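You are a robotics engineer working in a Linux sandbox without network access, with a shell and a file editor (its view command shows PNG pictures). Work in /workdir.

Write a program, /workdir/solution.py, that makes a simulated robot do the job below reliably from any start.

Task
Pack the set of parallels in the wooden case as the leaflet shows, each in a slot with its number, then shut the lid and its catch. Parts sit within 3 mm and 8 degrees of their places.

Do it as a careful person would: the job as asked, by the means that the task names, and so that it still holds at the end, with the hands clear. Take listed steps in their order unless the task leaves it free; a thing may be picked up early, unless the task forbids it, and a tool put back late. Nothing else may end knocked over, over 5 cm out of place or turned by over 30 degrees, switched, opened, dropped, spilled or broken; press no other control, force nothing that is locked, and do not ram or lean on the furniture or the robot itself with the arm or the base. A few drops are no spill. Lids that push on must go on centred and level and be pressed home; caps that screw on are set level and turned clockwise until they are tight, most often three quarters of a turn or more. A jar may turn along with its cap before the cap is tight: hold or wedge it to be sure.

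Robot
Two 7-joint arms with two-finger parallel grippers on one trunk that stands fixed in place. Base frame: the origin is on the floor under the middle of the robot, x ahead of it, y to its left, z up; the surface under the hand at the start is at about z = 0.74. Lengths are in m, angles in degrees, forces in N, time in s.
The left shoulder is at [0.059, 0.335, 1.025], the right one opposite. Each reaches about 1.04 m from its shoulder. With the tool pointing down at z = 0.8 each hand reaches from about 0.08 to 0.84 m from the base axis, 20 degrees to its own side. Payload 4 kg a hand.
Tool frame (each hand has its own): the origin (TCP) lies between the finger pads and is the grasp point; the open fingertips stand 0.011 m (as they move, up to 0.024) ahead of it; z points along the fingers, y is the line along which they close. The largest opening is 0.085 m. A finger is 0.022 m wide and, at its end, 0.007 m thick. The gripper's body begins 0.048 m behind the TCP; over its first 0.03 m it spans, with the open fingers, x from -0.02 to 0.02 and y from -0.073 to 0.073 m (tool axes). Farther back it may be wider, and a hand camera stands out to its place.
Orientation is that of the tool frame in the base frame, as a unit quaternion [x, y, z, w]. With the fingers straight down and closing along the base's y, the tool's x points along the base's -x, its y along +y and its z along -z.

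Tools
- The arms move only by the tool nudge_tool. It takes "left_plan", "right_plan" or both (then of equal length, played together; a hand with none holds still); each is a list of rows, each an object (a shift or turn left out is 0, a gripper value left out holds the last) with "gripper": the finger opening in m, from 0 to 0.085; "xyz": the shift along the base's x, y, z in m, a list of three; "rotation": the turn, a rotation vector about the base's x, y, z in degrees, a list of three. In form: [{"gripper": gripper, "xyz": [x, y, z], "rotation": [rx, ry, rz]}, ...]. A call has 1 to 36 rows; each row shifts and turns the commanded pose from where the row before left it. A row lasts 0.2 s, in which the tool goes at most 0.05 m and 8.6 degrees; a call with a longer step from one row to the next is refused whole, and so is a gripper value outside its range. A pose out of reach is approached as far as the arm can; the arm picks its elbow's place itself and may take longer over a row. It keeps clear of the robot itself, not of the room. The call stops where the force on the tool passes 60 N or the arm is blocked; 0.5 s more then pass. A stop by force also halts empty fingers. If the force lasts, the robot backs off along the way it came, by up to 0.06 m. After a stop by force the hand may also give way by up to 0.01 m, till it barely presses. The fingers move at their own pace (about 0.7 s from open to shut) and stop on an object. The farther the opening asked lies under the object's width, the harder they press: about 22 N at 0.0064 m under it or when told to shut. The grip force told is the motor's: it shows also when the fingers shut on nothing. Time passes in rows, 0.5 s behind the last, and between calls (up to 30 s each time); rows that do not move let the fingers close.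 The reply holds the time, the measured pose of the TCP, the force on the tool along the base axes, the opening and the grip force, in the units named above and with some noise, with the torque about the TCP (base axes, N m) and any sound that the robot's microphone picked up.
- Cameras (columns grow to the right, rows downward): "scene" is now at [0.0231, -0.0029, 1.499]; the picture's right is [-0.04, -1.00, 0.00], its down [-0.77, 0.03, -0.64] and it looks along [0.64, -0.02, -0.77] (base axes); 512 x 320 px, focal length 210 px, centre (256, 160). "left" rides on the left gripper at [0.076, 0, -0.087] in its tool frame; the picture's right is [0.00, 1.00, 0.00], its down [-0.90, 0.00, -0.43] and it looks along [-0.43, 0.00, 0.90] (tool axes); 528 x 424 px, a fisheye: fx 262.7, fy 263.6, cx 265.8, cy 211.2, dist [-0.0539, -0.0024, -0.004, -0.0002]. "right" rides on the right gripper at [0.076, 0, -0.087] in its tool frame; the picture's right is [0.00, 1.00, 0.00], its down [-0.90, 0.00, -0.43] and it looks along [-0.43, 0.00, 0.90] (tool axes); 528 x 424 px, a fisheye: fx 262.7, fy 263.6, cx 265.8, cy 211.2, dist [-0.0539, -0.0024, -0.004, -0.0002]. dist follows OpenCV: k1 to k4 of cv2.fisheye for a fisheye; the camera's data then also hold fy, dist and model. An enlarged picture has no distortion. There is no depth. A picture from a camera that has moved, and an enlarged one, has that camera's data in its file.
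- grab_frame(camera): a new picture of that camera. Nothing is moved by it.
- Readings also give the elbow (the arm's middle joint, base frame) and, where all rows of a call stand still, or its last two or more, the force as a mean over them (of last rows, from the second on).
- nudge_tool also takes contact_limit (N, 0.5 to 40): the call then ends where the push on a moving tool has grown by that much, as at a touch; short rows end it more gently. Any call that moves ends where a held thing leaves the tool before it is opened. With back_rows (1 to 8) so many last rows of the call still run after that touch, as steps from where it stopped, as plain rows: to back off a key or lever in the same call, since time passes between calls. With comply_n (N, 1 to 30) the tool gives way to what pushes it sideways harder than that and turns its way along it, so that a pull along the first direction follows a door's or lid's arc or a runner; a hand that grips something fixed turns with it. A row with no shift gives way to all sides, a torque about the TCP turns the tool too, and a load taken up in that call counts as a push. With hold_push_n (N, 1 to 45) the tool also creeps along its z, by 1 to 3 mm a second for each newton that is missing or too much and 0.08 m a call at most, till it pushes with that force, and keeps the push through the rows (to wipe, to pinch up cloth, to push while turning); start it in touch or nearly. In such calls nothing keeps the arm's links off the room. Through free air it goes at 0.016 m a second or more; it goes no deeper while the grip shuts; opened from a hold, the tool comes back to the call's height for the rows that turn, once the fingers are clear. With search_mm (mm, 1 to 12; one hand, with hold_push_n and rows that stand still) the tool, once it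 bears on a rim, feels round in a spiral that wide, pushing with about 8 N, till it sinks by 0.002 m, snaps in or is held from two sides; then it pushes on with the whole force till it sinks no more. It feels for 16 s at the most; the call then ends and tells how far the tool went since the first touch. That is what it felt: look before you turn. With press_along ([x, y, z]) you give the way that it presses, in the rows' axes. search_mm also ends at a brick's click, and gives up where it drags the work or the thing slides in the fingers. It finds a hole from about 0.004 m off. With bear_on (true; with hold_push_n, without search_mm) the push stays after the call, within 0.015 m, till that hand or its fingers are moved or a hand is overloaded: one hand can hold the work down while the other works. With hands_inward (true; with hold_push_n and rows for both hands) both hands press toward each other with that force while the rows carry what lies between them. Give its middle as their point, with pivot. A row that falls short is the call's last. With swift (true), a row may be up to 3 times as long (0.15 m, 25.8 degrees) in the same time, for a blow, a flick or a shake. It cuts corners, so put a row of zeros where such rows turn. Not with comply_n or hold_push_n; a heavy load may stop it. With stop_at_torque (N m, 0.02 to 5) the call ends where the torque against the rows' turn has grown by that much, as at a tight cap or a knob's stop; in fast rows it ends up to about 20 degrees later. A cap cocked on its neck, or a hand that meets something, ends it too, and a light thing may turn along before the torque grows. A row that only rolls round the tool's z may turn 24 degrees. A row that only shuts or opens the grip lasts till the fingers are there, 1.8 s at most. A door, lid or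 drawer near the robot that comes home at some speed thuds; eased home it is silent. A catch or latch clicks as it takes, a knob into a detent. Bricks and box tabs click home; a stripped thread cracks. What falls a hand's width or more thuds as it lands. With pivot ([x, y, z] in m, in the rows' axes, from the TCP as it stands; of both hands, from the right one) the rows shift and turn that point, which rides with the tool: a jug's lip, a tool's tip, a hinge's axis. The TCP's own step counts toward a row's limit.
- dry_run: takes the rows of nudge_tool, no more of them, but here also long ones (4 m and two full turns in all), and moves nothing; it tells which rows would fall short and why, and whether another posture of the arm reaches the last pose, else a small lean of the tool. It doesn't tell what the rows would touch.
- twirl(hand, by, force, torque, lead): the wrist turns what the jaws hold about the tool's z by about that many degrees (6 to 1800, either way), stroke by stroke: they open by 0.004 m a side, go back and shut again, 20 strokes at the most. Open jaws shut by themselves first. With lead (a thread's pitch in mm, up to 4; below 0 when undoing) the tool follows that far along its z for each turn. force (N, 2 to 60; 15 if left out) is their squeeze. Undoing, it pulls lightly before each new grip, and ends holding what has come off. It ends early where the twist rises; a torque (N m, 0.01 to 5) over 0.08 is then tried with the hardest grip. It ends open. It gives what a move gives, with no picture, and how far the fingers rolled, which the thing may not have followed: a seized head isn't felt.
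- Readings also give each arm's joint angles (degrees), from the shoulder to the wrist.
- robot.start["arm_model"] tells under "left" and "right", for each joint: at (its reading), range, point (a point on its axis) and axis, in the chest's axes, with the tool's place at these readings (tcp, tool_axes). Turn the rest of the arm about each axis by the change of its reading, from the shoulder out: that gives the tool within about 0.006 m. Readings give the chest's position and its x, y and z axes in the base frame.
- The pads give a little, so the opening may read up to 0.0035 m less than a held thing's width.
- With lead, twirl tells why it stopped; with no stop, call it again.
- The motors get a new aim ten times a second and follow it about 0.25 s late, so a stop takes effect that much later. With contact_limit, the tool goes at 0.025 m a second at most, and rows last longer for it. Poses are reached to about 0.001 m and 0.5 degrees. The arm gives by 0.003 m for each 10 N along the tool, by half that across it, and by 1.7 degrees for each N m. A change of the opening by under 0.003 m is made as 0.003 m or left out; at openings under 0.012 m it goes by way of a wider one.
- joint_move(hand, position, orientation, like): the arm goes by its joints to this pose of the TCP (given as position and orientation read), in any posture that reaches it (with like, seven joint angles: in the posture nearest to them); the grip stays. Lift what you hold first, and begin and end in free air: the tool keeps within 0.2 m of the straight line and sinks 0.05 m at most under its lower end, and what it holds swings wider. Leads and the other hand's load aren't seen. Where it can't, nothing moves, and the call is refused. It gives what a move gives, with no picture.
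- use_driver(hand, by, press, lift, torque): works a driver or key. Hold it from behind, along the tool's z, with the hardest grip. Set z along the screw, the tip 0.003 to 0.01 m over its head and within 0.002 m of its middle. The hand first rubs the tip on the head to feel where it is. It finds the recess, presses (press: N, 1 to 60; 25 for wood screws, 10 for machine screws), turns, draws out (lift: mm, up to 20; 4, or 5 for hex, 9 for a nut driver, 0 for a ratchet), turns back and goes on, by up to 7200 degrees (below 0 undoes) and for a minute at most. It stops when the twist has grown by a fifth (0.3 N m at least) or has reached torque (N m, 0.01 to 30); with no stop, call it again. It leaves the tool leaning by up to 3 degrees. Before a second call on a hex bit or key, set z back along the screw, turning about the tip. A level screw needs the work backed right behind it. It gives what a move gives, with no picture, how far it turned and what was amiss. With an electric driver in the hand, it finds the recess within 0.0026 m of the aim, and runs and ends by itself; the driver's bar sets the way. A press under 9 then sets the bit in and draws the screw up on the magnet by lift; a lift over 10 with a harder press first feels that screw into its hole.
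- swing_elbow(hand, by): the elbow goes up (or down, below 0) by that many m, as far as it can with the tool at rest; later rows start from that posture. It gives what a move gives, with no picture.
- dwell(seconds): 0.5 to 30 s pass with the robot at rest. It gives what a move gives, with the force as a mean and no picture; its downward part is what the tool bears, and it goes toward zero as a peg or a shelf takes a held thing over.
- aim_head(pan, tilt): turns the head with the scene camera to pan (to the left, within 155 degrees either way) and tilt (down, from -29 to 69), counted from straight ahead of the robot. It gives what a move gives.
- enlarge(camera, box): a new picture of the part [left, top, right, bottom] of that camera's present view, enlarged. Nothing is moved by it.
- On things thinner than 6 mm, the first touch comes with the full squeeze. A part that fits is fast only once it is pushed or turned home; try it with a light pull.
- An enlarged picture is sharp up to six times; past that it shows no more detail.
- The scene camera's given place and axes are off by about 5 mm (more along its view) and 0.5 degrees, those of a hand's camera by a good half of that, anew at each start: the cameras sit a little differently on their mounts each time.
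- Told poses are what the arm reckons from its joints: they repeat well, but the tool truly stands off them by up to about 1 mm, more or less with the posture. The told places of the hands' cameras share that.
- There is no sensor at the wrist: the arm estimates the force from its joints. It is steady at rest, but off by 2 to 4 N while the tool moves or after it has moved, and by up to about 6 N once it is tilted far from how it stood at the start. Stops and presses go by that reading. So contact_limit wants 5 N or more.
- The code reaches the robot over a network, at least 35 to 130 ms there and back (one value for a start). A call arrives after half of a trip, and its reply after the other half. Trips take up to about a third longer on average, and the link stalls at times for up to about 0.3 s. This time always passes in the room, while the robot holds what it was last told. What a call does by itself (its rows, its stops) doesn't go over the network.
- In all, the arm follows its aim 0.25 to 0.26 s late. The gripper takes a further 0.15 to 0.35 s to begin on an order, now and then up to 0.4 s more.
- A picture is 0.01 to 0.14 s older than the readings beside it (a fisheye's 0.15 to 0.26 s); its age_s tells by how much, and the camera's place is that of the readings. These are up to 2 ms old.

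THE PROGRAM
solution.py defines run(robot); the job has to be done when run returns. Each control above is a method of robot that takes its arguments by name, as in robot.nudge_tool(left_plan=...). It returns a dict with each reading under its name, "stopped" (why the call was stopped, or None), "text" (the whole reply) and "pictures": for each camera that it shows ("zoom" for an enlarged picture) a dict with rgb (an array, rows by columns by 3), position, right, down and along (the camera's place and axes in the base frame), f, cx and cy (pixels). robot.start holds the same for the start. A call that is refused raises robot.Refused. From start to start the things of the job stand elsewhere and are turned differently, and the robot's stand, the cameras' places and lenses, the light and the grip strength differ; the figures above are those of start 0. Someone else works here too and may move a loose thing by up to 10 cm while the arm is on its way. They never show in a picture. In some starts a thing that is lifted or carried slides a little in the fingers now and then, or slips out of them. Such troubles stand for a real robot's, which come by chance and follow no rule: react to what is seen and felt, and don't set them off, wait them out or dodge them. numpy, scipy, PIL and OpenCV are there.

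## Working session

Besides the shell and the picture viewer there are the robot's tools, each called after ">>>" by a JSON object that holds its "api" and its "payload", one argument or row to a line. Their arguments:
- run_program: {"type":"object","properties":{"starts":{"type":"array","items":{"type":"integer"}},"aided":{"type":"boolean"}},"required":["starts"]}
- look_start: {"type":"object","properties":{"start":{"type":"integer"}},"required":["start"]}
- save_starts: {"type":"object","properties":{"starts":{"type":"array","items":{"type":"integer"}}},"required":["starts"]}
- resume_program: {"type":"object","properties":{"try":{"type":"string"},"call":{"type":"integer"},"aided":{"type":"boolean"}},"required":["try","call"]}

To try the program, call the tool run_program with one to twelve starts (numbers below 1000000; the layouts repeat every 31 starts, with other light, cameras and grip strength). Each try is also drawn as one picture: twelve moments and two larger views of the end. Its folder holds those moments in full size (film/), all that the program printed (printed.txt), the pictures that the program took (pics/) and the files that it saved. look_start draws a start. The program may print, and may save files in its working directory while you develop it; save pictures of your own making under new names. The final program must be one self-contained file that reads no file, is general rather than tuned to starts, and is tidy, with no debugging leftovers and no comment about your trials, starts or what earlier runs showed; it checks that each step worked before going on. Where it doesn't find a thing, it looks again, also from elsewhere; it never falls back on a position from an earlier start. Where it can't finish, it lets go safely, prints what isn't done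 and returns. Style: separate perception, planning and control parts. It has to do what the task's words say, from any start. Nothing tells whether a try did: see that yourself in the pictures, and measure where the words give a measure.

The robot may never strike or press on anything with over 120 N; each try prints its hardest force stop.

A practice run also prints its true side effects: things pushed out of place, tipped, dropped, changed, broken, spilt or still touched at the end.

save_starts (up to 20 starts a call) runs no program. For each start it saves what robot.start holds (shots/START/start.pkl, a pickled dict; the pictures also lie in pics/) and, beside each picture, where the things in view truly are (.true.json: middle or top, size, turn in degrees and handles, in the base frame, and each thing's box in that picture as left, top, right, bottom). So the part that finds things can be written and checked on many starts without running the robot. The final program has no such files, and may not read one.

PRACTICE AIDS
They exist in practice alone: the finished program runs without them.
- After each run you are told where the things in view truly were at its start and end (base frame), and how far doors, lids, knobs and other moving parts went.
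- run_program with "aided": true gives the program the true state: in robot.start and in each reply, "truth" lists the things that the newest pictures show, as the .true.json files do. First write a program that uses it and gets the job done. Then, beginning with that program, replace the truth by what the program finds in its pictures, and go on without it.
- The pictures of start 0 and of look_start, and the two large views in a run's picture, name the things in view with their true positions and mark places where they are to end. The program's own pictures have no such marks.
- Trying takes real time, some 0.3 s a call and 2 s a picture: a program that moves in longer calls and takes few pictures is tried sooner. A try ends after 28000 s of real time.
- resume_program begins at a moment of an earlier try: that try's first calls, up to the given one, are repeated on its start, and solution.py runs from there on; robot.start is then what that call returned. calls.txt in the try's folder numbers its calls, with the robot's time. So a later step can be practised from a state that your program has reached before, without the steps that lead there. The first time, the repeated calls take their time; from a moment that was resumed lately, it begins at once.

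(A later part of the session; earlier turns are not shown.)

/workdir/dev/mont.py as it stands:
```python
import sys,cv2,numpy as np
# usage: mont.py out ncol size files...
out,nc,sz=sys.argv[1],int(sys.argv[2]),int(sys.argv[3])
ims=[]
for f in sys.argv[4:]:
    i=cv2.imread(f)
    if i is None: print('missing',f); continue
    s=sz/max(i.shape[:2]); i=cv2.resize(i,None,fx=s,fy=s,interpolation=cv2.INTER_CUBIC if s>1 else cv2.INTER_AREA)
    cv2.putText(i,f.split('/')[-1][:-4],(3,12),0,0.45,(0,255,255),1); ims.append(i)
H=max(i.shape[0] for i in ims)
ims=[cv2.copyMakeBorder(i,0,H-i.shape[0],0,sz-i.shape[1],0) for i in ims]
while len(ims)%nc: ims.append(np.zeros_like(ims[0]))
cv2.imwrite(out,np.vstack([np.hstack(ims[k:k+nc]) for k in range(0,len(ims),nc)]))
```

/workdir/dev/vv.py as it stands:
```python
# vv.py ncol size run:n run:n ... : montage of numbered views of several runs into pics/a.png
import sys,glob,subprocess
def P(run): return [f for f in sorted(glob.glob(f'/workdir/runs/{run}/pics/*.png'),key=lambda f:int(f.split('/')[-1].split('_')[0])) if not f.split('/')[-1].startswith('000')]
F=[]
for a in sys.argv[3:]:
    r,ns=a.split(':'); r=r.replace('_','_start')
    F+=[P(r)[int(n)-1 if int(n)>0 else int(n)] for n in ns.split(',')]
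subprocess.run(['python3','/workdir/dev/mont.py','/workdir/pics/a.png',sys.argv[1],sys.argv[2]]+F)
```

```bash
cd /workdir; grep "^ *[0-9.]* v[0-9]" runs/033_start196/log.txt | grep -v "guess\|pinch" | awk '$1>215 && $1<560' | grep -v "stage True" | cut -c1-200
```

```text
 227.9 v031   case [1.7, -0.0, -0.1, 0.0, 0.0, 0.3]
 227.9 v031   held [(0.48, [-0.1, -0.1, 0.1, -0.0, 0.0, 0.0]), (0.4, [-0.2, -0.1, -0.8, -0.0, 0.0, 0.0]), (0.33, [-0.1, -0.1, 0.1, -0.0, 0.2, 0.0])]
 230.9 v032   case [0.1, -0.1, 0.0, 0.0, 0.0, 0.1]
 230.9 v032   held [(0.52, [-0.1, -0.1, 0.1, 0.0, 0.0, 0.0]), (0.42, [-0.4, -0.1, -0.8, 0.0, 0.1, 0.0]), (0.39, [0.3, -0.1, 1.6, 0.0, -1.1, 0.0])]
 238.3 v032   seat [-0.7, -0.8, 0.0, -0.3, -0.1, -0.2] [-1.6  0.6 10.6]
 245.3 v033   case [0.4, -0.4, -0.1, 0.0, 0.0, 0.0]
 245.3 v033   seated [0.53 0.37 0.42 0.45]
 245.3 v033 DRAG [array([-0.025,  0.   ,  0.   ])] 0.9826031452064721
 258.8 v034 TAKE oilstone left [1.8, 3.0, 0.1, -0.0, -0.0, -0.0] 0.53 cost 0.98 grip [-0.0, -2.8, 7.3]
 264.9 v034   leg [10.7 -2.3  1.1] 0.07
 270.4 v035   case [-4.6, 0.1, 0.0, 0.0, 0.0, 1.3]
 270.4 v035   seated [0.58 0.39 0.53 0.41]
 270.4 v035 DRAG [] None
 276.1 v036 TAKE 46 mm parallel left [0.7, -0.3, -0.1, 0.0, -0.0, -0.0] 0.74 cost 1.02 grip [-8.2, 0.0, 2.5]
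 286.7 v037   case [-0.2, 0.1, 0.0, 0.0, 0.0, 0.0]
 286.7 v037   held [(0.6, [-0.4, 0.0, -0.9, -0.0, -0.0, 0.2]), (0.57, [-0.5, 0.0, -1.2, -0.0, 0.0, 0.2]), (0.46, [-0.3, 0.0, -1.8, -0.0, 1.2, 0.1])]
 290.1 v038   case [0.2, 0.6, -0.0, 0.0, 0.0, 0.1]
 290.1 v038   held [(0.7, [-0.9, 0.2, 0.9, -0.0, 0.0, 0.0]), (0.62, [-0.4, 0.2, -1.1, -0.0, 0.0, 0.0]), (0.56, [-0.3, 0.2, 0.3, -0.0, 2.2, 0.0])]
 297.7 v038   seat [0.2, 0.0, 1.1, -0.1, 0.1, -0.1] [-3.6  4.2 10.8]
 303.6 v039   case [0.1, -0.4, 0.0, 0.0, 0.0, -0.0]
 303.6 v039   seated [0.32 0.28 0.29 0.2  0.27 0.6 ]
 306.2 v040   case [0.0, 0.1, 0.0, 0.0, 0.0, 0.0]
 306.2 v040   seated [0.31 0.2  0.28 0.08 0.24 0.6 ]
 306.2 v040 TROUBLE the 46 mm parallel does not sit right in its place
 318.8 v041 TAKE 46 mm parallel right [-0.9, 0.5, 0.1, -0.0, -0.0, 0.2] 0.71 cost 0.85 grip [-4.2, 0.0, 3.6]
 329.1 v042   case [2.0, -0.8, 0.0, 0.0, 0.0, 0.3]
 329.1 v042   held [(0.66, [-0.5, -0.1, -0.1, -0.0, -0.0, 0.1]), (0.61, [-0.8, -0.1, -0.8, -0.0, 0.1, 0.1]), (0.52, [-0.7, -0.0, -1.5, -0.0, 1.5, 0.1])]
 331.0 v042 !! right stopped in row 3 (right hand): the held thing left the tool; the commanded pose is now the measured one [] False [ 36.2  43.4   6.2  81.2   4.   48.4 -47. ]
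 332.4 v042 TROUBLE the 46 mm parallel slipped out of the fingers
 348.9 v046 FOUND 46 mm parallel near [ 0.574  -0.0462] 4 moved []
 366.0 v047 TAKE 46 mm parallel right [0.7, 0.1, -0.1, -0.0, 0.0, -0.3] 0.69 cost 0.98 grip [4.2, 0.0, 3.6]
 387.2 v048   case [0.2, -0.4, -0.0, 0.0, 0.0, -0.0]
 387.2 v048   held [(0.53, [-0.1, -0.1, -0.0, -0.0, -0.0, -0.0]), (0.48, [-0.6, -0.1, -0.8, 0.0, 0.2, 0.0]), (0.39, [-0.8, -0.1, -0.9, 0.0, 0.5, 0.0])]
 390.7 v049   case [0.1, 0.1, -0.1, 0.0, 0.0, 0.0]
 390.7 v049   held [(0.63, [-0.1, -0.1, -0.0, -0.0, -0.0, 0.1]), (0.59, [-0.6, -0.1, -0.8, -0.0, 0.2, 0.0]), (0.49, [-0.6, -0.1, -0.6, -0.0, 0.3, 0.1])]
 398.1 v049   seat [-0.4, 0.7, 11.7, -0.2, 1.4, -0.1] [-1.5 -1.5  1.3]
 404.5 v050   case [-0.2, -0.1, 0.0, 0.0, 0.0, -0.0]
 404.5 v050   seated [0.16 0.41 0.22 0.18 0.27 0.07]
 407.3 v051   case [-0.1, 0.2, 0.1, 0.0, 0.0, -0.0]
 407.3 v051   seated [0.25 0.43 0.21 0.34 0.21 0.09]
 407.3 v051 TROUBLE the 46 mm parallel does not sit right in its place
 415.6 v052 TAKE 46 mm parallel right [-2.5, 0.8, 0.0, -0.0, 0.0, -0.1] 0.46 cost 0.99 grip [-4.2, 0.0, 3.6]
 422.4 v053   case [-0.0, -0.1, -0.0, 0.0, 0.0, 0.1]
 422.4 v053   held [(0.41, [-0.4, -0.2, 0.1, 0.0, 0.0, 0.0]), (0.36, [-1.2, -0.1, -0.8, 0.0, 0.0, 0.0]), (0.48, [2.7, -0.2, 2.9, 0.0, 0.2, 0.0])]
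 425.9 v054   case [0.1, 0.2, -0.0, 0.0, 0.0, -0.0]
 425.9 v054   held [(0.4, [-0.2, -0.2, 0.0, -0.0, 0.0, 0.0]), (0.36, [-1.9, -0.1, -1.6, -0.0, 0.0, 0.0]), (0.39, [2.2, 0.0, 1.2, -0.0, 1.4, 0.1])]
 433.0 v054   seat [2.2, 0.2, 9.0, 0.4, -0.1, 0.1] [-1.2 -0.6  0.2]
 439.4 v055   case [-0.2, -0.3, 0.0, 0.0, 0.0, -0.1]
 439.4 v055   seated [0.25 0.48 0.32 0.37 0.24 0.03]
 442.2 v056   case [-0.1, 0.3, 0.0, 0.0, 0.0, -0.0]
 442.2 v056   seated [ 0.16  0.44  0.3   0.18  0.3  -0.05]
 442.2 v056 TROUBLE the 46 mm parallel does not sit right in its place
 442.2 v056 TROUBLE the 46 mm parallel could not be packed
 452.0 v057 TAKE 42 mm parallel left [1.0, -0.2, -0.2, 0.0, -0.0, 0.1] 0.74 cost 0.7 grip [-8.2, 0.0, 2.5]
 463.1 v058   case [-1.8, 1.0, -0.0, 0.0, 0.0, -0.2]
 463.1 v058   held [(0.66, [-0.3, 0.1, -0.7, -0.0, -0.0, 0.1]), (0.62, [-0.3, 0.1, -0.8, -0.0, 0.0, 0.1]), (0.51, [-0.1, 0.1, -1.3, -0.0, 0.9, 0.0])]
 466.0 v059   case [-0.1, -0.1, -0.1, 0.0, 0.0, -0.0]
 466.0 v059   held [(0.76, [-0.3, 0.2, -0.6, -0.0, -0.0, 0.0]), (0.73, [-0.2, 0.2, -1.0, -0.0, 0.0, 0.0]), (0.62, [0.0, 0.2, -1.7, -0.0, 1.2, 0.0])]
 473.5 v059   seat [0.4, 0.3, -0.5, -0.2, 0.2, -0.1] [-5.5  0.9 10.1]
 479.9 v060   case [0.2, 0.1, 0.1, 0.0, 0.0, 0.0]
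 479.9 v060   seated [0.67 0.32 0.34 0.29 0.35 0.24]
 506.2 v060 PUSH behind [  1. -67.   0.] tool z [-0.01  0.64 -0.77] went [  0. -68.   1.] [-0.1  1.6  2.7]
 507.4 v060 TROUBLE the 42 mm parallel had to be pushed
 520.1 v064 FOUND 42 mm parallel near [ 0.5815 -0.2988] 4 moved []
 520.1 v064 TROUBLE the 42 mm parallel is out of reach
 549.1 v068 FOUND 42 mm parallel near [ 0.5823 -0.308 ] 4 moved []
 549.1 v068 TROUBLE the 42 mm parallel is out of reach
```

```bash
cd /workdir && python3 dev/vv.py 4 330 033_196:36,38,39,40,43,44,49,50,52,55,61,62
```

```text
(no output)
```

View /workdir/pics/a.png

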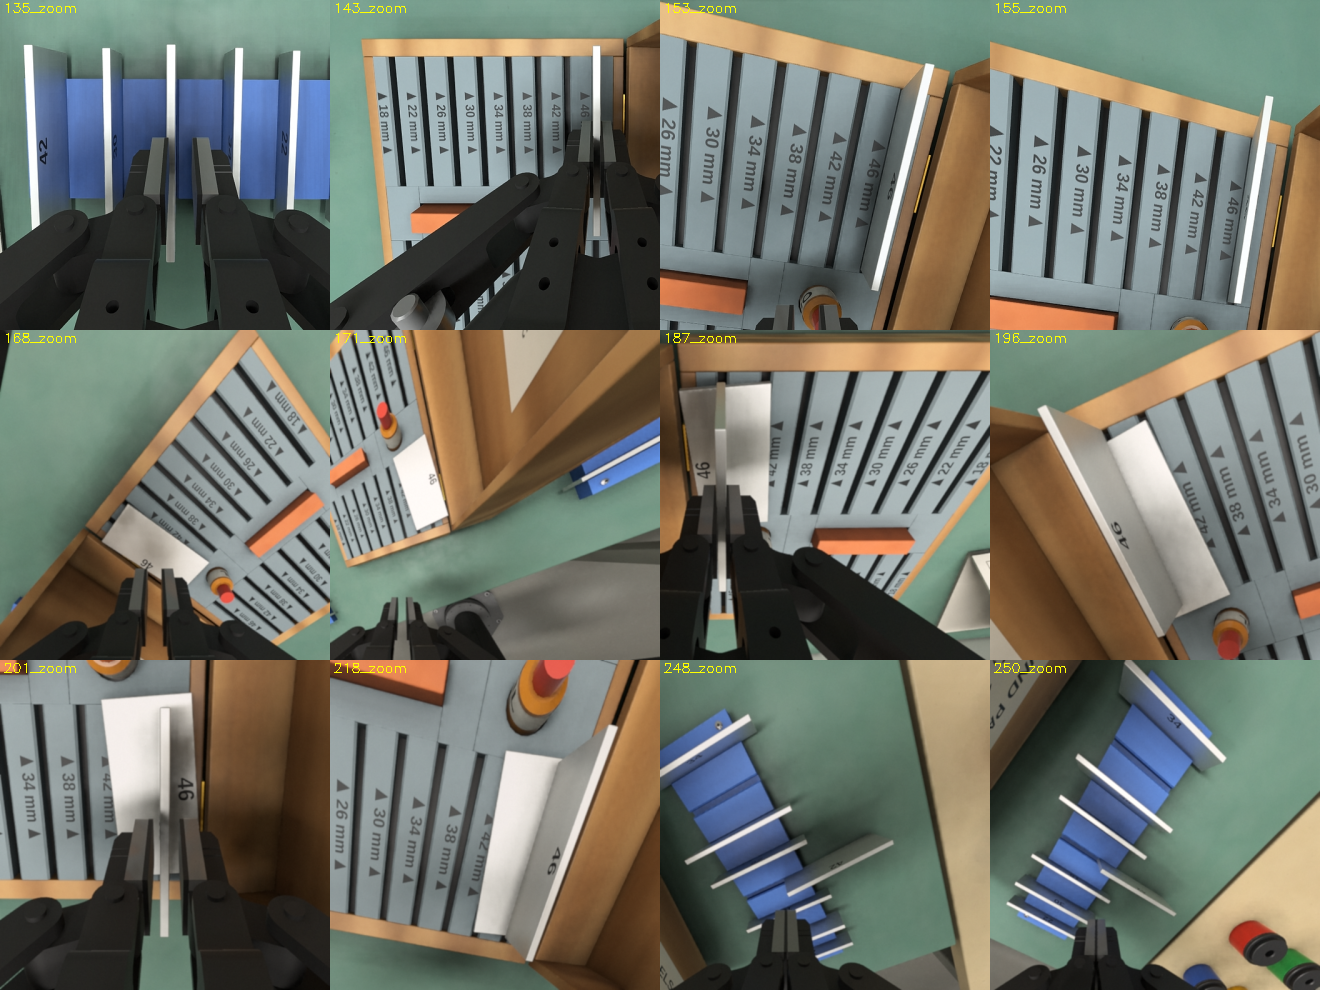

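```bash
cd /workdir; sed -n 132,470p src/22_plan_moves.py
```

```text
# ---- taking and placing ---------------------------------------------------------------
LIFT = 27 * MM                      # how far over a loose part the fingers wait and lift it
HOVER, DOOR = 18 * MM, 55 * MM      # how far over its seat a part is looked at, and comes in
RELEASE_LEAN = 3 * DEG              # off a parallel's taller neighbour, for the fingers to open
NUDGE_GAP = 17 * MM                 # how far behind a part the fingertips come down to push it


@dataclass
class Grip:
    tool: Frame                     # in the part's frame
    width: float
    cost: float = 0.0
    play: float = 12 * MM           # how much wider than the part the fingers open

    @property
    def opening(self):
        return min(self.width + min(self.play, 1.5 * self.width), FULL_OPENING)


@dataclass
class Move:
    reach: Reach
    part: Part
    grip: Grip
    start: Frame                    # the part's frame, turned the way in which it is gripped
    goal: Frame
    seat: int
    cost: float
    onward: 'Move' = None           # how the other arm takes the part over at the goal


@dataclass
class Nudge:
    reach: Reach
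    part: Part
    tool: Frame                     # where the shut fingers come down
    shift: np.ndarray
    on_top: bool                    # whether they press on the part, or push it from behind
    cost: float


def cheapest(moves):
    usable = [move for move in moves if move is not None and np.isfinite(move.cost)]
    return min(usable, key=lambda move: move.cost, default=None)


def pinches(face, width, depth, leans, offsets, cost=0.0, most=20 * MM):
    """Grips on a face of a part, whose z points out; the tool leans in the plane of its pads."""
    for lean, offset in itertools.product(np.array(leans) * DEG, offsets):
        axes = turn([0.0, -lean, 0.0]) @ FINGERS_DOWN
        corner = FINGER_WIDTH / 2 * abs(np.sin(lean))
        tip = np.array([offset, 0.0, max(-most, corner - depth)])
        yield Grip(face @ Frame(tip - tip_reach(width) * axes[:, 2], axes), width,
                   cost + (lean / (30 * DEG)) ** 2 * (1 if lean > 0 else 3) + (offset / (45 * MM)) ** 2)


def offsets_along(kind):
    return [0.0] if kind.is_round else np.array([0, -0.16, 0.16, -0.32, 0.32, -0.44, 0.44]) * kind.size[0]


def top_grips(kind, leans=range(-20, 41, 10), offsets=(0.0,)):
    """Grips in which a part can be put into its seat."""
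    depth = CAP_HEIGHT - 3 * MM if kind.is_round else kind.height - RECESS_DEPTH - 1.5 * MM
    grips = list(pinches(Frame(np.zeros(3)), kind.top[1], depth, leans, offsets))
    if depth > 15 * MM:
        grips += pinches(Frame(np.zeros(3)), kind.top[1], depth, leans, offsets, 0.3, 12 * MM)
    return grips


def long_grips(kind):
    """Grips on both ends of the oilstone. It swivels in them at a touch, so they can't seat it."""
    top, depth = Frame.level(0, 0, 0, np.pi / 2), kind.height - RECESS_DEPTH - 1.5 * MM
    return list(pinches(top, kind.top[0], depth, range(-20, 51, 10), [0.0], 0.4)) if kind is STONE else []


def all_top_grips(kind):
    return top_grips(kind, range(-50, 51, 10), offsets_along(kind))


def side_grips(part):
    """Grips on a part that lies on its side, or nearly; its frame is taken with y upward."""
    kind, (_, thickness, height) = part.kind, part.kind.size
    if kind.is_round:
        face = Frame(np.array([0, 5 * MM, 11 * MM - height]), np.eye(3)[:, [2, 0, 1]])
        ways = [(face, thickness, 14 * MM, 0.0)]
    else:
        middle, ways = Frame(-height / 2 * UP, turn([-np.pi / 2, 0.0, 0.0])), []
        slope = np.arctan2(part.frame.R[2, 2], abs(part.frame.R[2, 1]))
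        for roll in {0.0, slope if abs(slope) < 38 * DEG else 0.0}:
            across, deep = np.abs(turn([roll, 0.0, 0.0])[1:, 1:]) @ [height, thickness]
            face = middle @ Frame(np.zeros(3), turn([roll, 0.0, 0.0])) @ Frame(deep / 2 * UP)
            ways += [(face, across, deep + more * MM, abs(roll) + 0.5 * (more < 0)) for more in (4, -0.3)]
    leans = (0, -10, 10, 20) if thickness < 5 * MM else (0, -15, 15, 30)
    grips = [grip for face, width, depth, cost in ways for side in (face, face @ Frame.level(0, 0, 0, np.pi))
             for grip in pinches(side, width, depth, leans, offsets_along(kind), cost, 35 * MM)]
    return grips + [replace(grip, play=5 * MM, cost=grip.cost + 1) for grip in grips]


def end_grips(kind):
    """Grips by its faces on a block whose end points up."""
    end = Frame(np.array([kind.size[0], 0, -kind.height]) / 2, turn([0.0, np.pi / 2, 0.0]))
    return [grip for yaw in (0, np.pi) for grip in
            pinches(end @ Frame.level(0, 0, 0, yaw), kind.size[1], 25 * MM, range(-30, 31, 15), [0.0], 1.0)]


def like_frames(kind, frame):
    """The frames in which a part looks just as it does in this one."""
    return [frame @ Frame.level(0, 0, 0, a * DEG) for a in range(0, 360, 30 if kind.is_round else 180)]


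def rate(reach, tools, shifts, balls, boxes):
    """A cost for each tool frame; infinite where the arm can't make all the shifts from it."""
    poses = np.array([reach.pose(tool) for tool in tools])
    paths = poses[:, None] + np.concatenate([shifts, 0 * shifts], axis=-1)
    slack = reach.slack(paths.reshape(-1, 6)).reshape(len(tools), -1).min(axis=1)
    costs = np.full(len(tools), np.inf)
    usable = np.flatnonzero((slack > -0.1) & (np.linalg.norm(poses[:, 4:], axis=1) < 70 * DEG))
    if len(usable):
        room = np.min([reach.clearance(poses, balls, boxes) for poses in paths[usable].swapaxes(0, 1)], 0)
        cost = 0.5 * np.exp(-slack[usable] / 0.4) + np.exp(-np.maximum(room, 0) / (4 * MM))
        wound = np.abs(poses[usable, 3] - reach.outward(poses[usable]))
        costs[usable] = np.where(room > 0, cost + 0.04 * wound, np.inf)
    return costs


def best_turns(reach, kind, frame, grips, boxes, shifts, rises=(0, 15 * MM, 30 * MM)):
    """For each grip the cheapest of a frame's likes, as (cost, frame).

    The hand has to make the shifts from there, and after each to draw back by the rises.
    """
    frames, best = like_frames(kind, frame), []
    for spans, group in itertools.groupby(grips, key=lambda grip: (grip.opening, grip.width)):
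        group = list(group)
        tools = [like @ grip.tool for grip in group for like in frames]
        ways = np.hstack([shift + ways_out(tools, rises) for shift in shifts])
        costs = rate(reach, tools, ways, hand_balls(*spans), boxes).reshape(len(group), -1)
        best += [(row.min(), frames[row.argmin()]) for row in costs]
    return best


def can_slide(bench, part, shift):
    """Whether a part can be shifted without running into anything or nearing the bench's edge."""
    swept = part.box().points(10 * MM) + np.linspace(0, 1, 20)[:, None, None] * shift
    rooms = [box.distance(swept).min(axis=1) for box in bench.boxes(without=part)]
    outside = bench.top.distance(swept).max(axis=1)
    if min(room[0] for room in rooms) < -4 * MM and abs(unit(shift) @ part.frame.R[:, 0]) < 0.95:
        return False                # it stands in a groove
    return (all(room.min() > min(room[0], 0) - 1.5 * MM for room in rooms)
            and outside[-1] < max(outside[0], -0.06))


def slide_clear(bench, part):
    """The least level shift after which a part can be lifted without catching the lid; or None."""
    rising = part.box().points(5 * MM) + np.linspace(0, LIFT + 8 * MM, 8)[:, None, None] * UP
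    ways = [heading(part.frame.yaw + a * DEG) for a in (0, 180, 90, 270, 45, 135, 225, 315)]
    for shift in [0 * UP] + [length * MM * way for length in range(20, 81, 15) for way in ways]:
        room = gaps(rising + shift, lid_boxes(bench.case, bench.lid)).min(axis=1)
        needed = 8 * MM if shift.any() else min(max(room[0], 0) - MM, 6 * MM)
        if room[1:].min() > needed and (not shift.any() or can_slide(bench, part, shift)):
            return shift
    return None


def takings(reach, bench, part, grips):
    slide = slide_clear(bench, part)
    if slide is None:
        return [(np.inf, part.frame)] * len(grips)
    shifts = np.linspace(0 * UP, slide, 3 if slide.any() else 1)
    return best_turns(reach, part.kind, part.frame, grips, bench.boxes(without=part), shifts)


def door_shift(case, goal):
    """From a seat to where the hand is free to rise, out from under the open lid."""
    return case.R @ np.array([0.0, min(0.0, 48 * MM - case.local(goal.p)[1]), DOOR])


def placings(reach, bench, part, goal, grips):
    door = door_shift(bench.case, goal) if case_box(bench.case).distance(goal.p) < 0.04 else DOOR * UP
    shifts = np.array([0 * UP, HOVER * UP, (HOVER * UP + door) / 2, door])
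    return best_turns(reach, part.kind, goal, grips, bench.boxes(without=part), shifts, [0])


def way_in(kind, goal, end):
    """The frames by which a part enters its seat: over it, the corner at one end in, and level."""
    corner = np.array([end * kind.size[0] / 2, 0.0, -kind.height])

    def stage(inset, depth, rise):
        tilted = Frame(np.zeros(3)).turned([0.0, end * rise * MM / kind.size[0], 0.0], corner)
        return goal @ tilted.shifted([-end * inset * MM, 0.0, RECESS_DEPTH - depth * MM])

    if kind.is_round:
        return [stage(0, depth, 0) for depth in (-2.5, 2, 3, 3.5)]
    depth, push = (5, 2.2) if kind is STONE else (3.5, 1.2)
    return [stage(4, -2.5, 4 + depth), stage(4, depth, 4 + depth), stage(-push, depth, 4 + depth),
            stage(-1.2, 3.5, 0)]


def plan_insertion(reach, kind, goal, held):
    """The tool's frames on a held part's way in, by an end for which the arm has the range."""
    ways = [[stage @ held.inverse() for stage in way_in(kind, goal, end)] for end in (1, -1)]
    return max(ways, key=lambda tools: min(*reach.slack([reach.pose(tool) for tool in tools]), 0.3))


def moves_between(reach, bench, parts, goals, grips):
    """The best move of one arm for each of some like parts to each goal: {seat: frame}."""
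    ends = {seat: placings(reach, bench, parts[0], goal, grips) for seat, goal in goals.items()}
    for part in parts:
        starts = takings(reach, bench, part, grips)
        far = abs(part.frame.p[1] - reach.shoulder[1])
        for seat, end in ends.items():
            move = cheapest(Move(reach, part, grip, start, goal, seat, grip.cost + take + place + far)
                            for grip, (take, start), (place, goal) in zip(grips, starts, end))
            if move is not None:
                yield move


def seat_goals(bench, kind):
    """The frames of a kind's free seats, but for those on which something else lies."""
    goals = {seat: bench.case @ kind.seat(seat) for seat in bench.free_seats(kind)}
    others = [part.box() for part in bench.loose() if part.kind is not kind]
    return {seat: goal for seat, goal in goals.items()
            if all(box.distance(kind.box(goal).points(4 * MM)).min() > 0 for box in others)}


def plan_moves(reaches, bench, parts, grips):
    """The cheapest moves that bring some like parts, or one of them, into free seats."""
    goals = seat_goals(bench, parts[0].kind)
    moves = [move for reach in reaches for move in moves_between(reach, bench, parts, goals, grips)]
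    for count in range(min(len(parts), len(goals)), 0, -1):
        sets = [some for some in itertools.combinations(moves, count)
                if len({move.part for move in some}) == len({move.seat for move in some}) == count]
        if sets:
            return list(min(sets, key=lambda some: sum(move.cost for move in some)))
    return []


def go_straight(reaches, bench, kind):
    """Whether all loose parts of a kind can be brought straight to their seats."""
    parts = bench.loose(kind)
    return not parts or len(plan_moves(reaches, bench, parts, top_grips(kind))) == len(parts)


def on_bench(kind, frame):
    """The frame raised or lowered till the part touches the bench."""
    return frame.shifted((TABLE_Z - kind.box(frame).points()[:, 2].min()) * UP)


def on_its_side(kind, frame):
    """The frame in which a part lies on the bench, if it turns as little as need be."""
    frame = max(like_frames(kind, frame), key=lambda like: like.R[2, 1])
    return on_bench(kind, frame.turned(upturn(frame.R[:, 1]), kind.box(frame).frame.p))


def free_spots(bench, kind, frame):
    """Frames in which to put a part down on the bench, tilted like a given one; the handiest first."""
    rest = on_bench(kind, frame).shifted(-kind.box(frame).frame.p * [1, 1, 0])
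    spots = [Frame.level(x, y, 0.0, yaw * DEG) @ rest for x in np.arange(0.42, 0.8, 0.04)
             for y in np.arange(-0.48, 0.49, 0.04) for yaw in (0, 90, 180, 270)]
    points = np.array([kind.box(spot).points(25 * MM) for spot in spots])
    room = np.minimum(gaps(points, bench.boxes()[1:]), -bench.top.distance(points) - 30 * MM).min(axis=1)
    costs = [np.linalg.norm(spot.p - frame.p) + 2 * abs(spot.p[0] - 0.55) for spot in spots]
    return [spots[k] for k in np.argsort(costs + np.exp(-room / (25 * MM))) if room[k] > 25 * MM]


def plan_relay(reaches, bench, part):
    """A move to a free place on the bench, for a part that can't go straight into the case."""
    grips = all_top_grips(part.kind) + long_grips(part.kind)
    able = [reach for reach in reaches
            if any(np.isfinite(cost) for cost, _ in takings(reach, bench, part, grips))]
    for goal in free_spots(bench, part.kind, Frame(part.frame.p))[:32] if able else []:
        later = bench.with_part_at(part, goal)
        if plan_moves(reaches, later, later.parts[-1:], top_grips(part.kind)):
            move = cheapest(move for reach in able
                            for move in moves_between(reach, bench, [part], {None: goal}, grips))
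            if move is not None:
                return move
    return None


def meeting_frames(bench, move):
    """Frames in the air for a held part, in which that hand and one on its top lean apart."""
    places = np.array(list(itertools.product((0.44, 0.52, 0.6), (-0.2, -0.1, 0, 0.1, 0.2),
                                             TABLE_Z + np.array([0.1, 0.15, 0.22, 0.3, 0.38]))))
    places = places[gaps(places, bench.boxes(without=move.part)) > 75 * MM]
    wrist = -move.grip.tool.R[:, 2]
    tilted = Frame(np.zeros(3), turn(upturn(unit(wrist + UP))))
    yaw = np.sign(move.reach.shoulder[1]) * np.pi / 2 - azimuth(tilted.R @ wrist)
    return [Frame.level(*place, yaw + more * DEG) @ tilted for place in places for more in range(-60, 61, 30)]


def plan_onward(taker, bench, move):
    """The same move ended in the air, with the way in which another arm takes over there."""
    part, kind, boxes = move.part, move.part.kind, bench.boxes(without=move.part)
    frames, grips = meeting_frames(bench, move), top_grips(kind, [0, 20], offsets_along(kind)[:5])
    ends = {seat: placings(taker, bench, part, goal, grips) for seat, goal in seat_goals(bench, kind).items()}

    def costs(reach, grip):
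        tools = [frame @ grip.tool for frame in frames]
        poses = np.array([reach.pose(tool) for tool in tools])
        righting = np.min([reach.slack(poses * [1, 1, 1, 1, k, k]) for k in np.arange(0, 1, 0.15)], axis=0)
        return (rate(reach, tools, ways_out(tools, [0, 40 * MM]), hand_balls(grip.opening), boxes)
                + 10 * (righting < 0))

    back = replace(grips[0], tool=Frame.level(0, 0, 0, np.pi) @ grips[0].tool)
    rough = (costs(move.reach, move.grip) + np.minimum(costs(taker, grips[0]), costs(taker, back))
             + [3 * (frame.p[2] - TABLE_Z) + np.linalg.norm(frame.p - part.frame.p) for frame in frames])
    for k in np.argsort(rough)[:min(6, np.isfinite(rough).sum())]:
        giver = move.reach.boxes(frames[k] @ move.grip.tool, move.grip.opening)
        starts = best_turns(taker, kind, frames[k], grips, boxes + giver, [0 * UP])
        onward = cheapest(Move(taker, part, grip, start, goal, seat, grip.cost + 2 * take + place)
                          for seat, end in ends.items()
                          for grip, (take, start), (place, goal) in zip(grips, starts, end))
        if onward is not None:
            return replace(move, goal=frames[k], cost=move.cost + rough[k] + onward.cost, onward=onward)
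    return None


def plan_handover(reaches, bench, part):
    """A move that rights a lying part: one hand lifts it, and the other takes it by its top."""
    on_end = abs(part.frame.R[2, 0]) > 0.4 and not part.kind.is_round
    grips, plans = side_grips(part) + (end_grips(part.kind) if on_end else []), []
    for giver, taker in (reaches, reaches[::-1]):
        moves = [Move(giver, part, grip, start, None, None, grip.cost + cost)
                 for grip, (cost, start) in zip(grips, takings(giver, bench, part, grips)) if cost < np.inf]
        plans += [plan_onward(taker, bench, move) for move in sorted(moves, key=lambda move: move.cost)[:4]]
    return cheapest(plans)


def plan_rescue(reaches, bench, part):
    """A move, if there is any, that brings a part nearer to being packed, however it lies."""
    if part.frame.R[2, 2] < np.cos(55 * DEG):
        return plan_handover(reaches, bench, part)
    return (cheapest(plan_moves(reaches, bench, [part], all_top_grips(part.kind)))
            or plan_relay(reaches, bench, part) or plan_handover(reaches, bench, part))


def fingertips_at(point, way):
    """Frames of the shut fingers, square to a way, with the lowest spot of their tips at a point."""
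    yaws = azimuth(way) + np.arange(0, 360, 45) * DEG
```

```bash
cd /workdir && sed -n 470,530p src/22_plan_moves.py; grep "^ *[0-9.]* v[0-9]" runs/033_start196/log.txt | awk '$1>332 && $1<350' | cut -c1-150 | tail -8; grep "^ *[0-9.]* v[0-9]" runs/033_start196/log.txt | awk '$1>560' | grep "TAKE\|TROUBLE\|FOUND\|PUSH\|!!" | cut -c1-150 | head -40;  grep -n "def find_at_seat" -A32 src/12_see_parts.py
```

```text
    yaws = azimuth(way) + np.arange(0, 360, 45) * DEG
    leans = [np.zeros(2)] + [lean * DEG * heading(yaw)[:2] for lean in (20, 40, 55) for yaw in yaws]
    return [Frame(point - axes @ np.r_[-np.tanh(10 * axes[2, :2]) * [11 * MM, 7 * MM], tip_reach(0.0)], axes)
            for axes in pose_axes([np.r_[point, yaw, lean] for yaw in yaws[::2] for lean in leans])]


def nudges(reaches, bench, part, shift):
    """Ways to shift a part with the shut fingers."""
    box, way, flatness = part.box(), unit(shift), abs(part.frame.R[2, 1])
    points, middle = box.points(5 * MM), box.frame.p
    ahead = (points - middle) @ way
    rear, behind = points[ahead < ahead.min() + 10 * MM, 2], middle + (ahead.min() - NUDGE_GAP) * way
    touches = [(np.r_[behind[:2], z], False, 1 - np.abs(way @ part.frame.R).max())
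               for z in (rear.min() + 1.5 * MM, rear.max() - 8 * MM)]
    if flatness > 0.8 and not part.kind.is_round:
        eyes = middle + UP + np.outer([0, 0.4 * ahead.max()], way)
        touches += [(eye - box.entry(eye, -UP) * UP, True, 1 - flatness)
                    for eye in eyes if box.hides(eye, eye - 2 * UP)]
    for reach, (point, on_top, slant) in itertools.product(reaches, touches):
        tools = fingertips_at(point, way)
        path = np.linspace(0 * way, shift if on_top else shift + NUDGE_GAP * way, 7)
        costs = rate(reach, tools, np.vstack([path, path[::6] + LIFT * UP]), hand_balls(0.0),
                     bench.boxes(without=part)) + [1 + tool.R[2, 2] + 5 * slant for tool in tools]
        yield Nudge(reach, part, tools[costs.argmin()], path[-1], on_top, costs.min())


def plan_nudge(reaches, bench, part):
    """The shortest shove after which a hand can take a part; else one to a freer place; or None."""
    points, others = part.box().points(10 * MM), []
    beside = min(bench.parts, key=lambda other: (other is part, other.box().distance(points).min()))
    yaws = np.r_[part.frame.yaw + np.arange(0, 360, 30) * DEG, beside.frame.yaw, beside.frame.yaw + np.pi]
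    for length in (0.03, 0.05, 0.08, 0.13, 0.2):
        shoves = [cheapest(nudges(reaches, bench, part, shift))
                  for shift in (length * heading(yaw) for yaw in yaws) if can_slide(bench, part, shift)]
        for shove in sorted(filter(None, shoves), key=lambda shove: shove.cost):
            frame = part.frame.shifted(0.8 * length * unit(shove.shift))
            middle = part.kind.box(frame).frame.p
            if gaps(np.r_[middle[:2], TABLE_Z + 5 * MM], bench.furniture()) > 0:
                frame = on_its_side(part.kind, frame)
            later = bench.with_part_at(part, frame)
            if plan_rescue(reaches, later, later.parts[-1]):
                return shove
            others.append(replace(shove, cost=bench.hazard(middle)))
    return cheapest(shove for shove in others if shove.cost < bench.hazard(part.box().frame.p))


def plan_next(reaches, bench, kind):
    """Moves, any of which may be the next, toward packing a kind; stray parts come first."""
    loose = bench.loose(kind)
    for parts in [[part] for part in loose if part.astray] + [[part for part in loose if not part.astray]]:
        upright = [part for part in parts if part.frame.R[2, 2] > np.cos(55 * DEG)]
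        moves = (upright and plan_moves(reaches, bench, upright, top_grips(kind))
                 or list(filter(None, (plan_rescue(reaches, bench, part) for part in parts))))
        if moves:
            return moves
    return list(filter(None, (plan_nudge(reaches, bench, part) for part in loose)))


 332.4 v042 TROUBLE the 46 mm parallel slipped out of the fingers
 348.9 v046   guess 46 mm parallel 0.54 0.57 [ 0.582 -0.058  0.77 ] [-0.  1. -0.] 0.94 True
 348.9 v046   guess 46 mm parallel 0.54 0.57 [ 0.582 -0.058  0.77 ] [0. 1. 0.] 0.94 True
 348.9 v046   guess 46 mm parallel 0.38 0.57 [ 0.582 -0.058  0.77 ] [ 0.  1. -0.] 0.94 True
 348.9 v046   guess 46 mm parallel 0.37 0.54 [ 0.582 -0.058  0.769] [-0.04  1.    0.03] 0.93 True
 348.9 v046   guess 46 mm parallel 0.37 0.53 [ 0.582 -0.058  0.77 ] [-0.  1. -0.] 0.95 True
 348.9 v046   guess 46 mm parallel 0.36 0.48 [ 0.582 -0.058  0.771] [-0.    0.99  0.11] 0.93 True
 348.9 v046 FOUND 46 mm parallel near [ 0.574  -0.0462] 4 moved []
 577.8 v072 FOUND 42 mm parallel near [ 0.5821 -0.3079] 4 moved []
 577.8 v072 TROUBLE the 42 mm parallel is out of reach
 611.7 v076 FOUND 42 mm parallel near [ 0.5824 -0.3081] 4 moved []
 611.7 v076 TROUBLE the 42 mm parallel could not be packed
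 627.6 v077 TAKE 38 mm parallel right [0.4, -0.0, 0.0, -0.0, 0.0, -0.2] 0.7 cost 1.54 grip [4.2, 0.0, 3.6]
 679.2 v081 TAKE 38 mm parallel left [0.3, -0.5, -0.3, 0.0, -0.0, -0.1] 0.63 cost 0.34 grip [0.0, 0.0, 3.9]
 708.8 v085 TAKE 34 mm parallel left [0.7, -0.3, -0.3, 0.0, -0.0, -0.1] 0.64 cost 1.12 grip [0.0, 0.0, 3.9]
 741.5 v089 TAKE 34 mm parallel right [0.6, -0.1, -0.0, -0.0, 0.0, -0.2] 0.63 cost 1.84 grip [4.2, 0.0, 3.6]
 788.4 v093 TAKE 30 mm parallel right [-0.5, -0.5, -0.0, -0.0, -0.0, -0.1] 0.67 cost 1.36 grip [0.0, 0.0, 11.9]
 830.9 v097 TAKE 30 mm parallel left [0.4, -0.2, -0.1, 0.0, -0.0, 0.1] 0.72 cost 1.75 grip [-4.2, 0.0, 11.6]
 865.3 v101 TAKE 26 mm parallel right [0.7, 0.6, -0.0, 0.0, 0.0, -0.3] 0.7 cost 1.51 grip [0.0, 0.0, 11.9]
 908.7 v105 TAKE 26 mm parallel left [-0.3, -0.2, -0.4, -0.0, -0.0, -0.1] 0.71 cost 1.8 grip [-4.2, 0.0, 9.0]
 939.8 v109 TAKE 22 mm parallel left [0.6, -0.3, -0.2, 0.0, -0.0, -0.0] 0.74 cost 1.76 grip [-4.2, 0.0, 13.0]
 974.5 v113 TAKE 22 mm parallel right [0.8, -0.1, -0.0, -0.0, -0.0, 0.2] 0.73 cost 1.69 grip [-4.2, 0.0, 13.0]
1016.4 v117 TAKE 18 mm parallel right [0.7, -0.2, 0.0, -0.0, 0.0, 0.0] 0.75 cost 1.64 grip [-4.2, 0.0, 17.0]
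1060.8 v121 TAKE 18 mm parallel left [0.0, -0.7, -0.6, -0.0, -0.0, -0.1] 0.75 cost 1.66 grip [-4.2, 0.0, 17.0]
1098.8 v125 TAKE 46 mm parallel right [-1.0, 1.5, -0.0, -0.0, -0.0, 0.1] 0.45 cost 0.98 grip [-4.2, 0.0, 11.6]
1102.5 v125 TROUBLE no clear way for the arm
1124.0 v126 TAKE 46 mm parallel left [1.8, -0.0, -0.6, 0.0, 0.0, -0.1] 0.64 cost 0.69 grip [-4.2, 0.0, 3.6]
1152.9 v130 TROUBLE the 46 mm parallel is not in its place
1174.6 v134 FOUND 46 mm parallel near [ 0.5765 -0.0622] 4 moved []
1195.7 v135 TAKE 46 mm parallel right [-0.7, -0.1, 0.6, -0.0, 0.0, -0.0] 0.6 cost 0.95 grip [-4.2, 0.0, 3.6]
1222.2 v139 TROUBLE the 46 mm parallel does not sit right in its place
1225.6 v140 TAKE 46 mm parallel right [-1.1, 1.2, 0.0, 0.0, -0.0, -0.0] 0.47 cost 1.0 grip [-4.2, 0.0, 11.6]
1253.1 v144 TROUBLE the 46 mm parallel does not sit right in its place
1256.5 v145 TAKE 46 mm parallel right [2.2, 0.9, -0.0, -0.0, -0.0, -0.2] 0.48 cost 0.96 grip [-4.2, 0.0, 11.6]
1260.1 v145 TROUBLE no clear way for the arm
1281.4 v146 TAKE 46 mm parallel left [2.0, -0.6, -0.4, 0.0, -0.0, 0.0] 0.62 cost 0.69 grip [-4.2, 0.0, 3.6]
1309.6 v150 TROUBLE the 46 mm parallel does not sit right in its place
1309.6 v150 TROUBLE the 46 mm parallel could not be packed
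1309.6 v150 TROUBLE the 42 mm parallel is out of reach
1331.2 v154 FOUND 42 mm parallel near [ 0.5819 -0.3078] 4 moved []
1331.2 v154 TROUBLE the 42 mm parallel is out of reach
1352.6 v158 FOUND 42 mm parallel near [ 0.5821 -0.3079] 4 moved []
1352.6 v158 TROUBLE the 42 mm parallel is out of reach
1378.1 v162 FOUND 42 mm parallel near [ 0.5821 -0.3081] 4 moved []
1378.1 v162 TROUBLE the 42 mm parallel could not be packed
1394.9 v163 TAKE 46 mm parallel right [-1.6, 0.9, -0.0, -0.0, -0.0, 0.5] 0.46 cost 1.0 grip [-4.2, 0.0, 11.6]
1398.8 v163 TROUBLE no clear way for the arm
1420.5 v164 TAKE 46 mm parallel left [1.2, 0.0, -0.6, 0.0, -0.0, 0.2] 0.63 cost 0.69 grip [-4.2, 0.0, 3.6]
128:def find_at_seat(view, kind, seat, screens):
129-    """The seat if a part shows upright in it; its frame if it leans or is on the rim; else None."""
130-    lying, fits = [(seat, 0.6, 0.0), (seat.shifted(RECESS_DEPTH * UP), 1.5, 0.0)], []
131-    for end in () if kind.is_round else (-1, 1):
132-        foot = seat([end * kind.size[0] / 2, 0.0, -kind.height])
133-        tilted = seat.turned(end * RECESS_DEPTH / kind.size[0] * seat.R[:, 1], foot)
134-        lying.append((tilted.shifted(-end * 3 * MM * seat.R[:, 0]), 2.0, 0.0))
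135-        if kind.height * np.tan(SLOT_LEAN) > kind.size[1]:
136-            lying.append((seat.turned(end * SLOT_LEAN * seat.R[:, 0], foot + 3 * MM * UP), 0.6, 0.1))
137-    for frame, along, doubt in lying:
138-        freedom = leeway(along, 0.7, 0.3, 0, 0.1, 0.3)
139-        fitted, clear = fit_part([view], kind, frame, freedom, screens, RECESS_DEPTH)
140-        fits.append((clear - doubt, seat if frame is seat else fitted))
141-    log('  seated', np.round([fit[0] for fit in fits], 2))
142-    clear, frame = max(fits, key=lambda fit: fit[0])
143-    return frame if clear > 0.38 else None
144-
145-
146-def find_parallels(view, rack):
147-    """For each parallel that stands across a rack, its frame and clearness if of each size."""
148-    kind, step = PARALLELS[34], 0.5 * MM
149-    around = Frame.level(*rack.p[:2], RACK_FLOOR_Z + kind.height, rack.yaw + np.pi / 2)
150-    fine = Patch(around, np.array(kind.top) / 2 + 4 * MM, step)
151-    pattern = np.float32((np.abs(fine.xy) < np.array(kind.top) / 2).all(axis=-1))
152-    places = Patch(around, (12 * MM, RACK_SIZE[0] / 2 + 10 * MM), step)
153-    flat = view.colours(Patch(around, (fine.count + places.count) * step, step).points).mean(axis=-1)
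154-    scores = cv2.matchTemplate(flat, cv2.GaussianBlur(pattern, (0, 0), 1.0), cv2.TM_CCOEFF_NORMED)
155-    outline, found = trace(sides(rectangle(*np.array(kind.top) / 2)), 12), []
156-    while scores.max() > 0.45:
157-        _, (column, row) = peak(scores)
158-        scores[max(int(row) - 20, 0):int(row) + 21] = 0
159-        fits = []
160-        for kind in PARALLELS.values():
```

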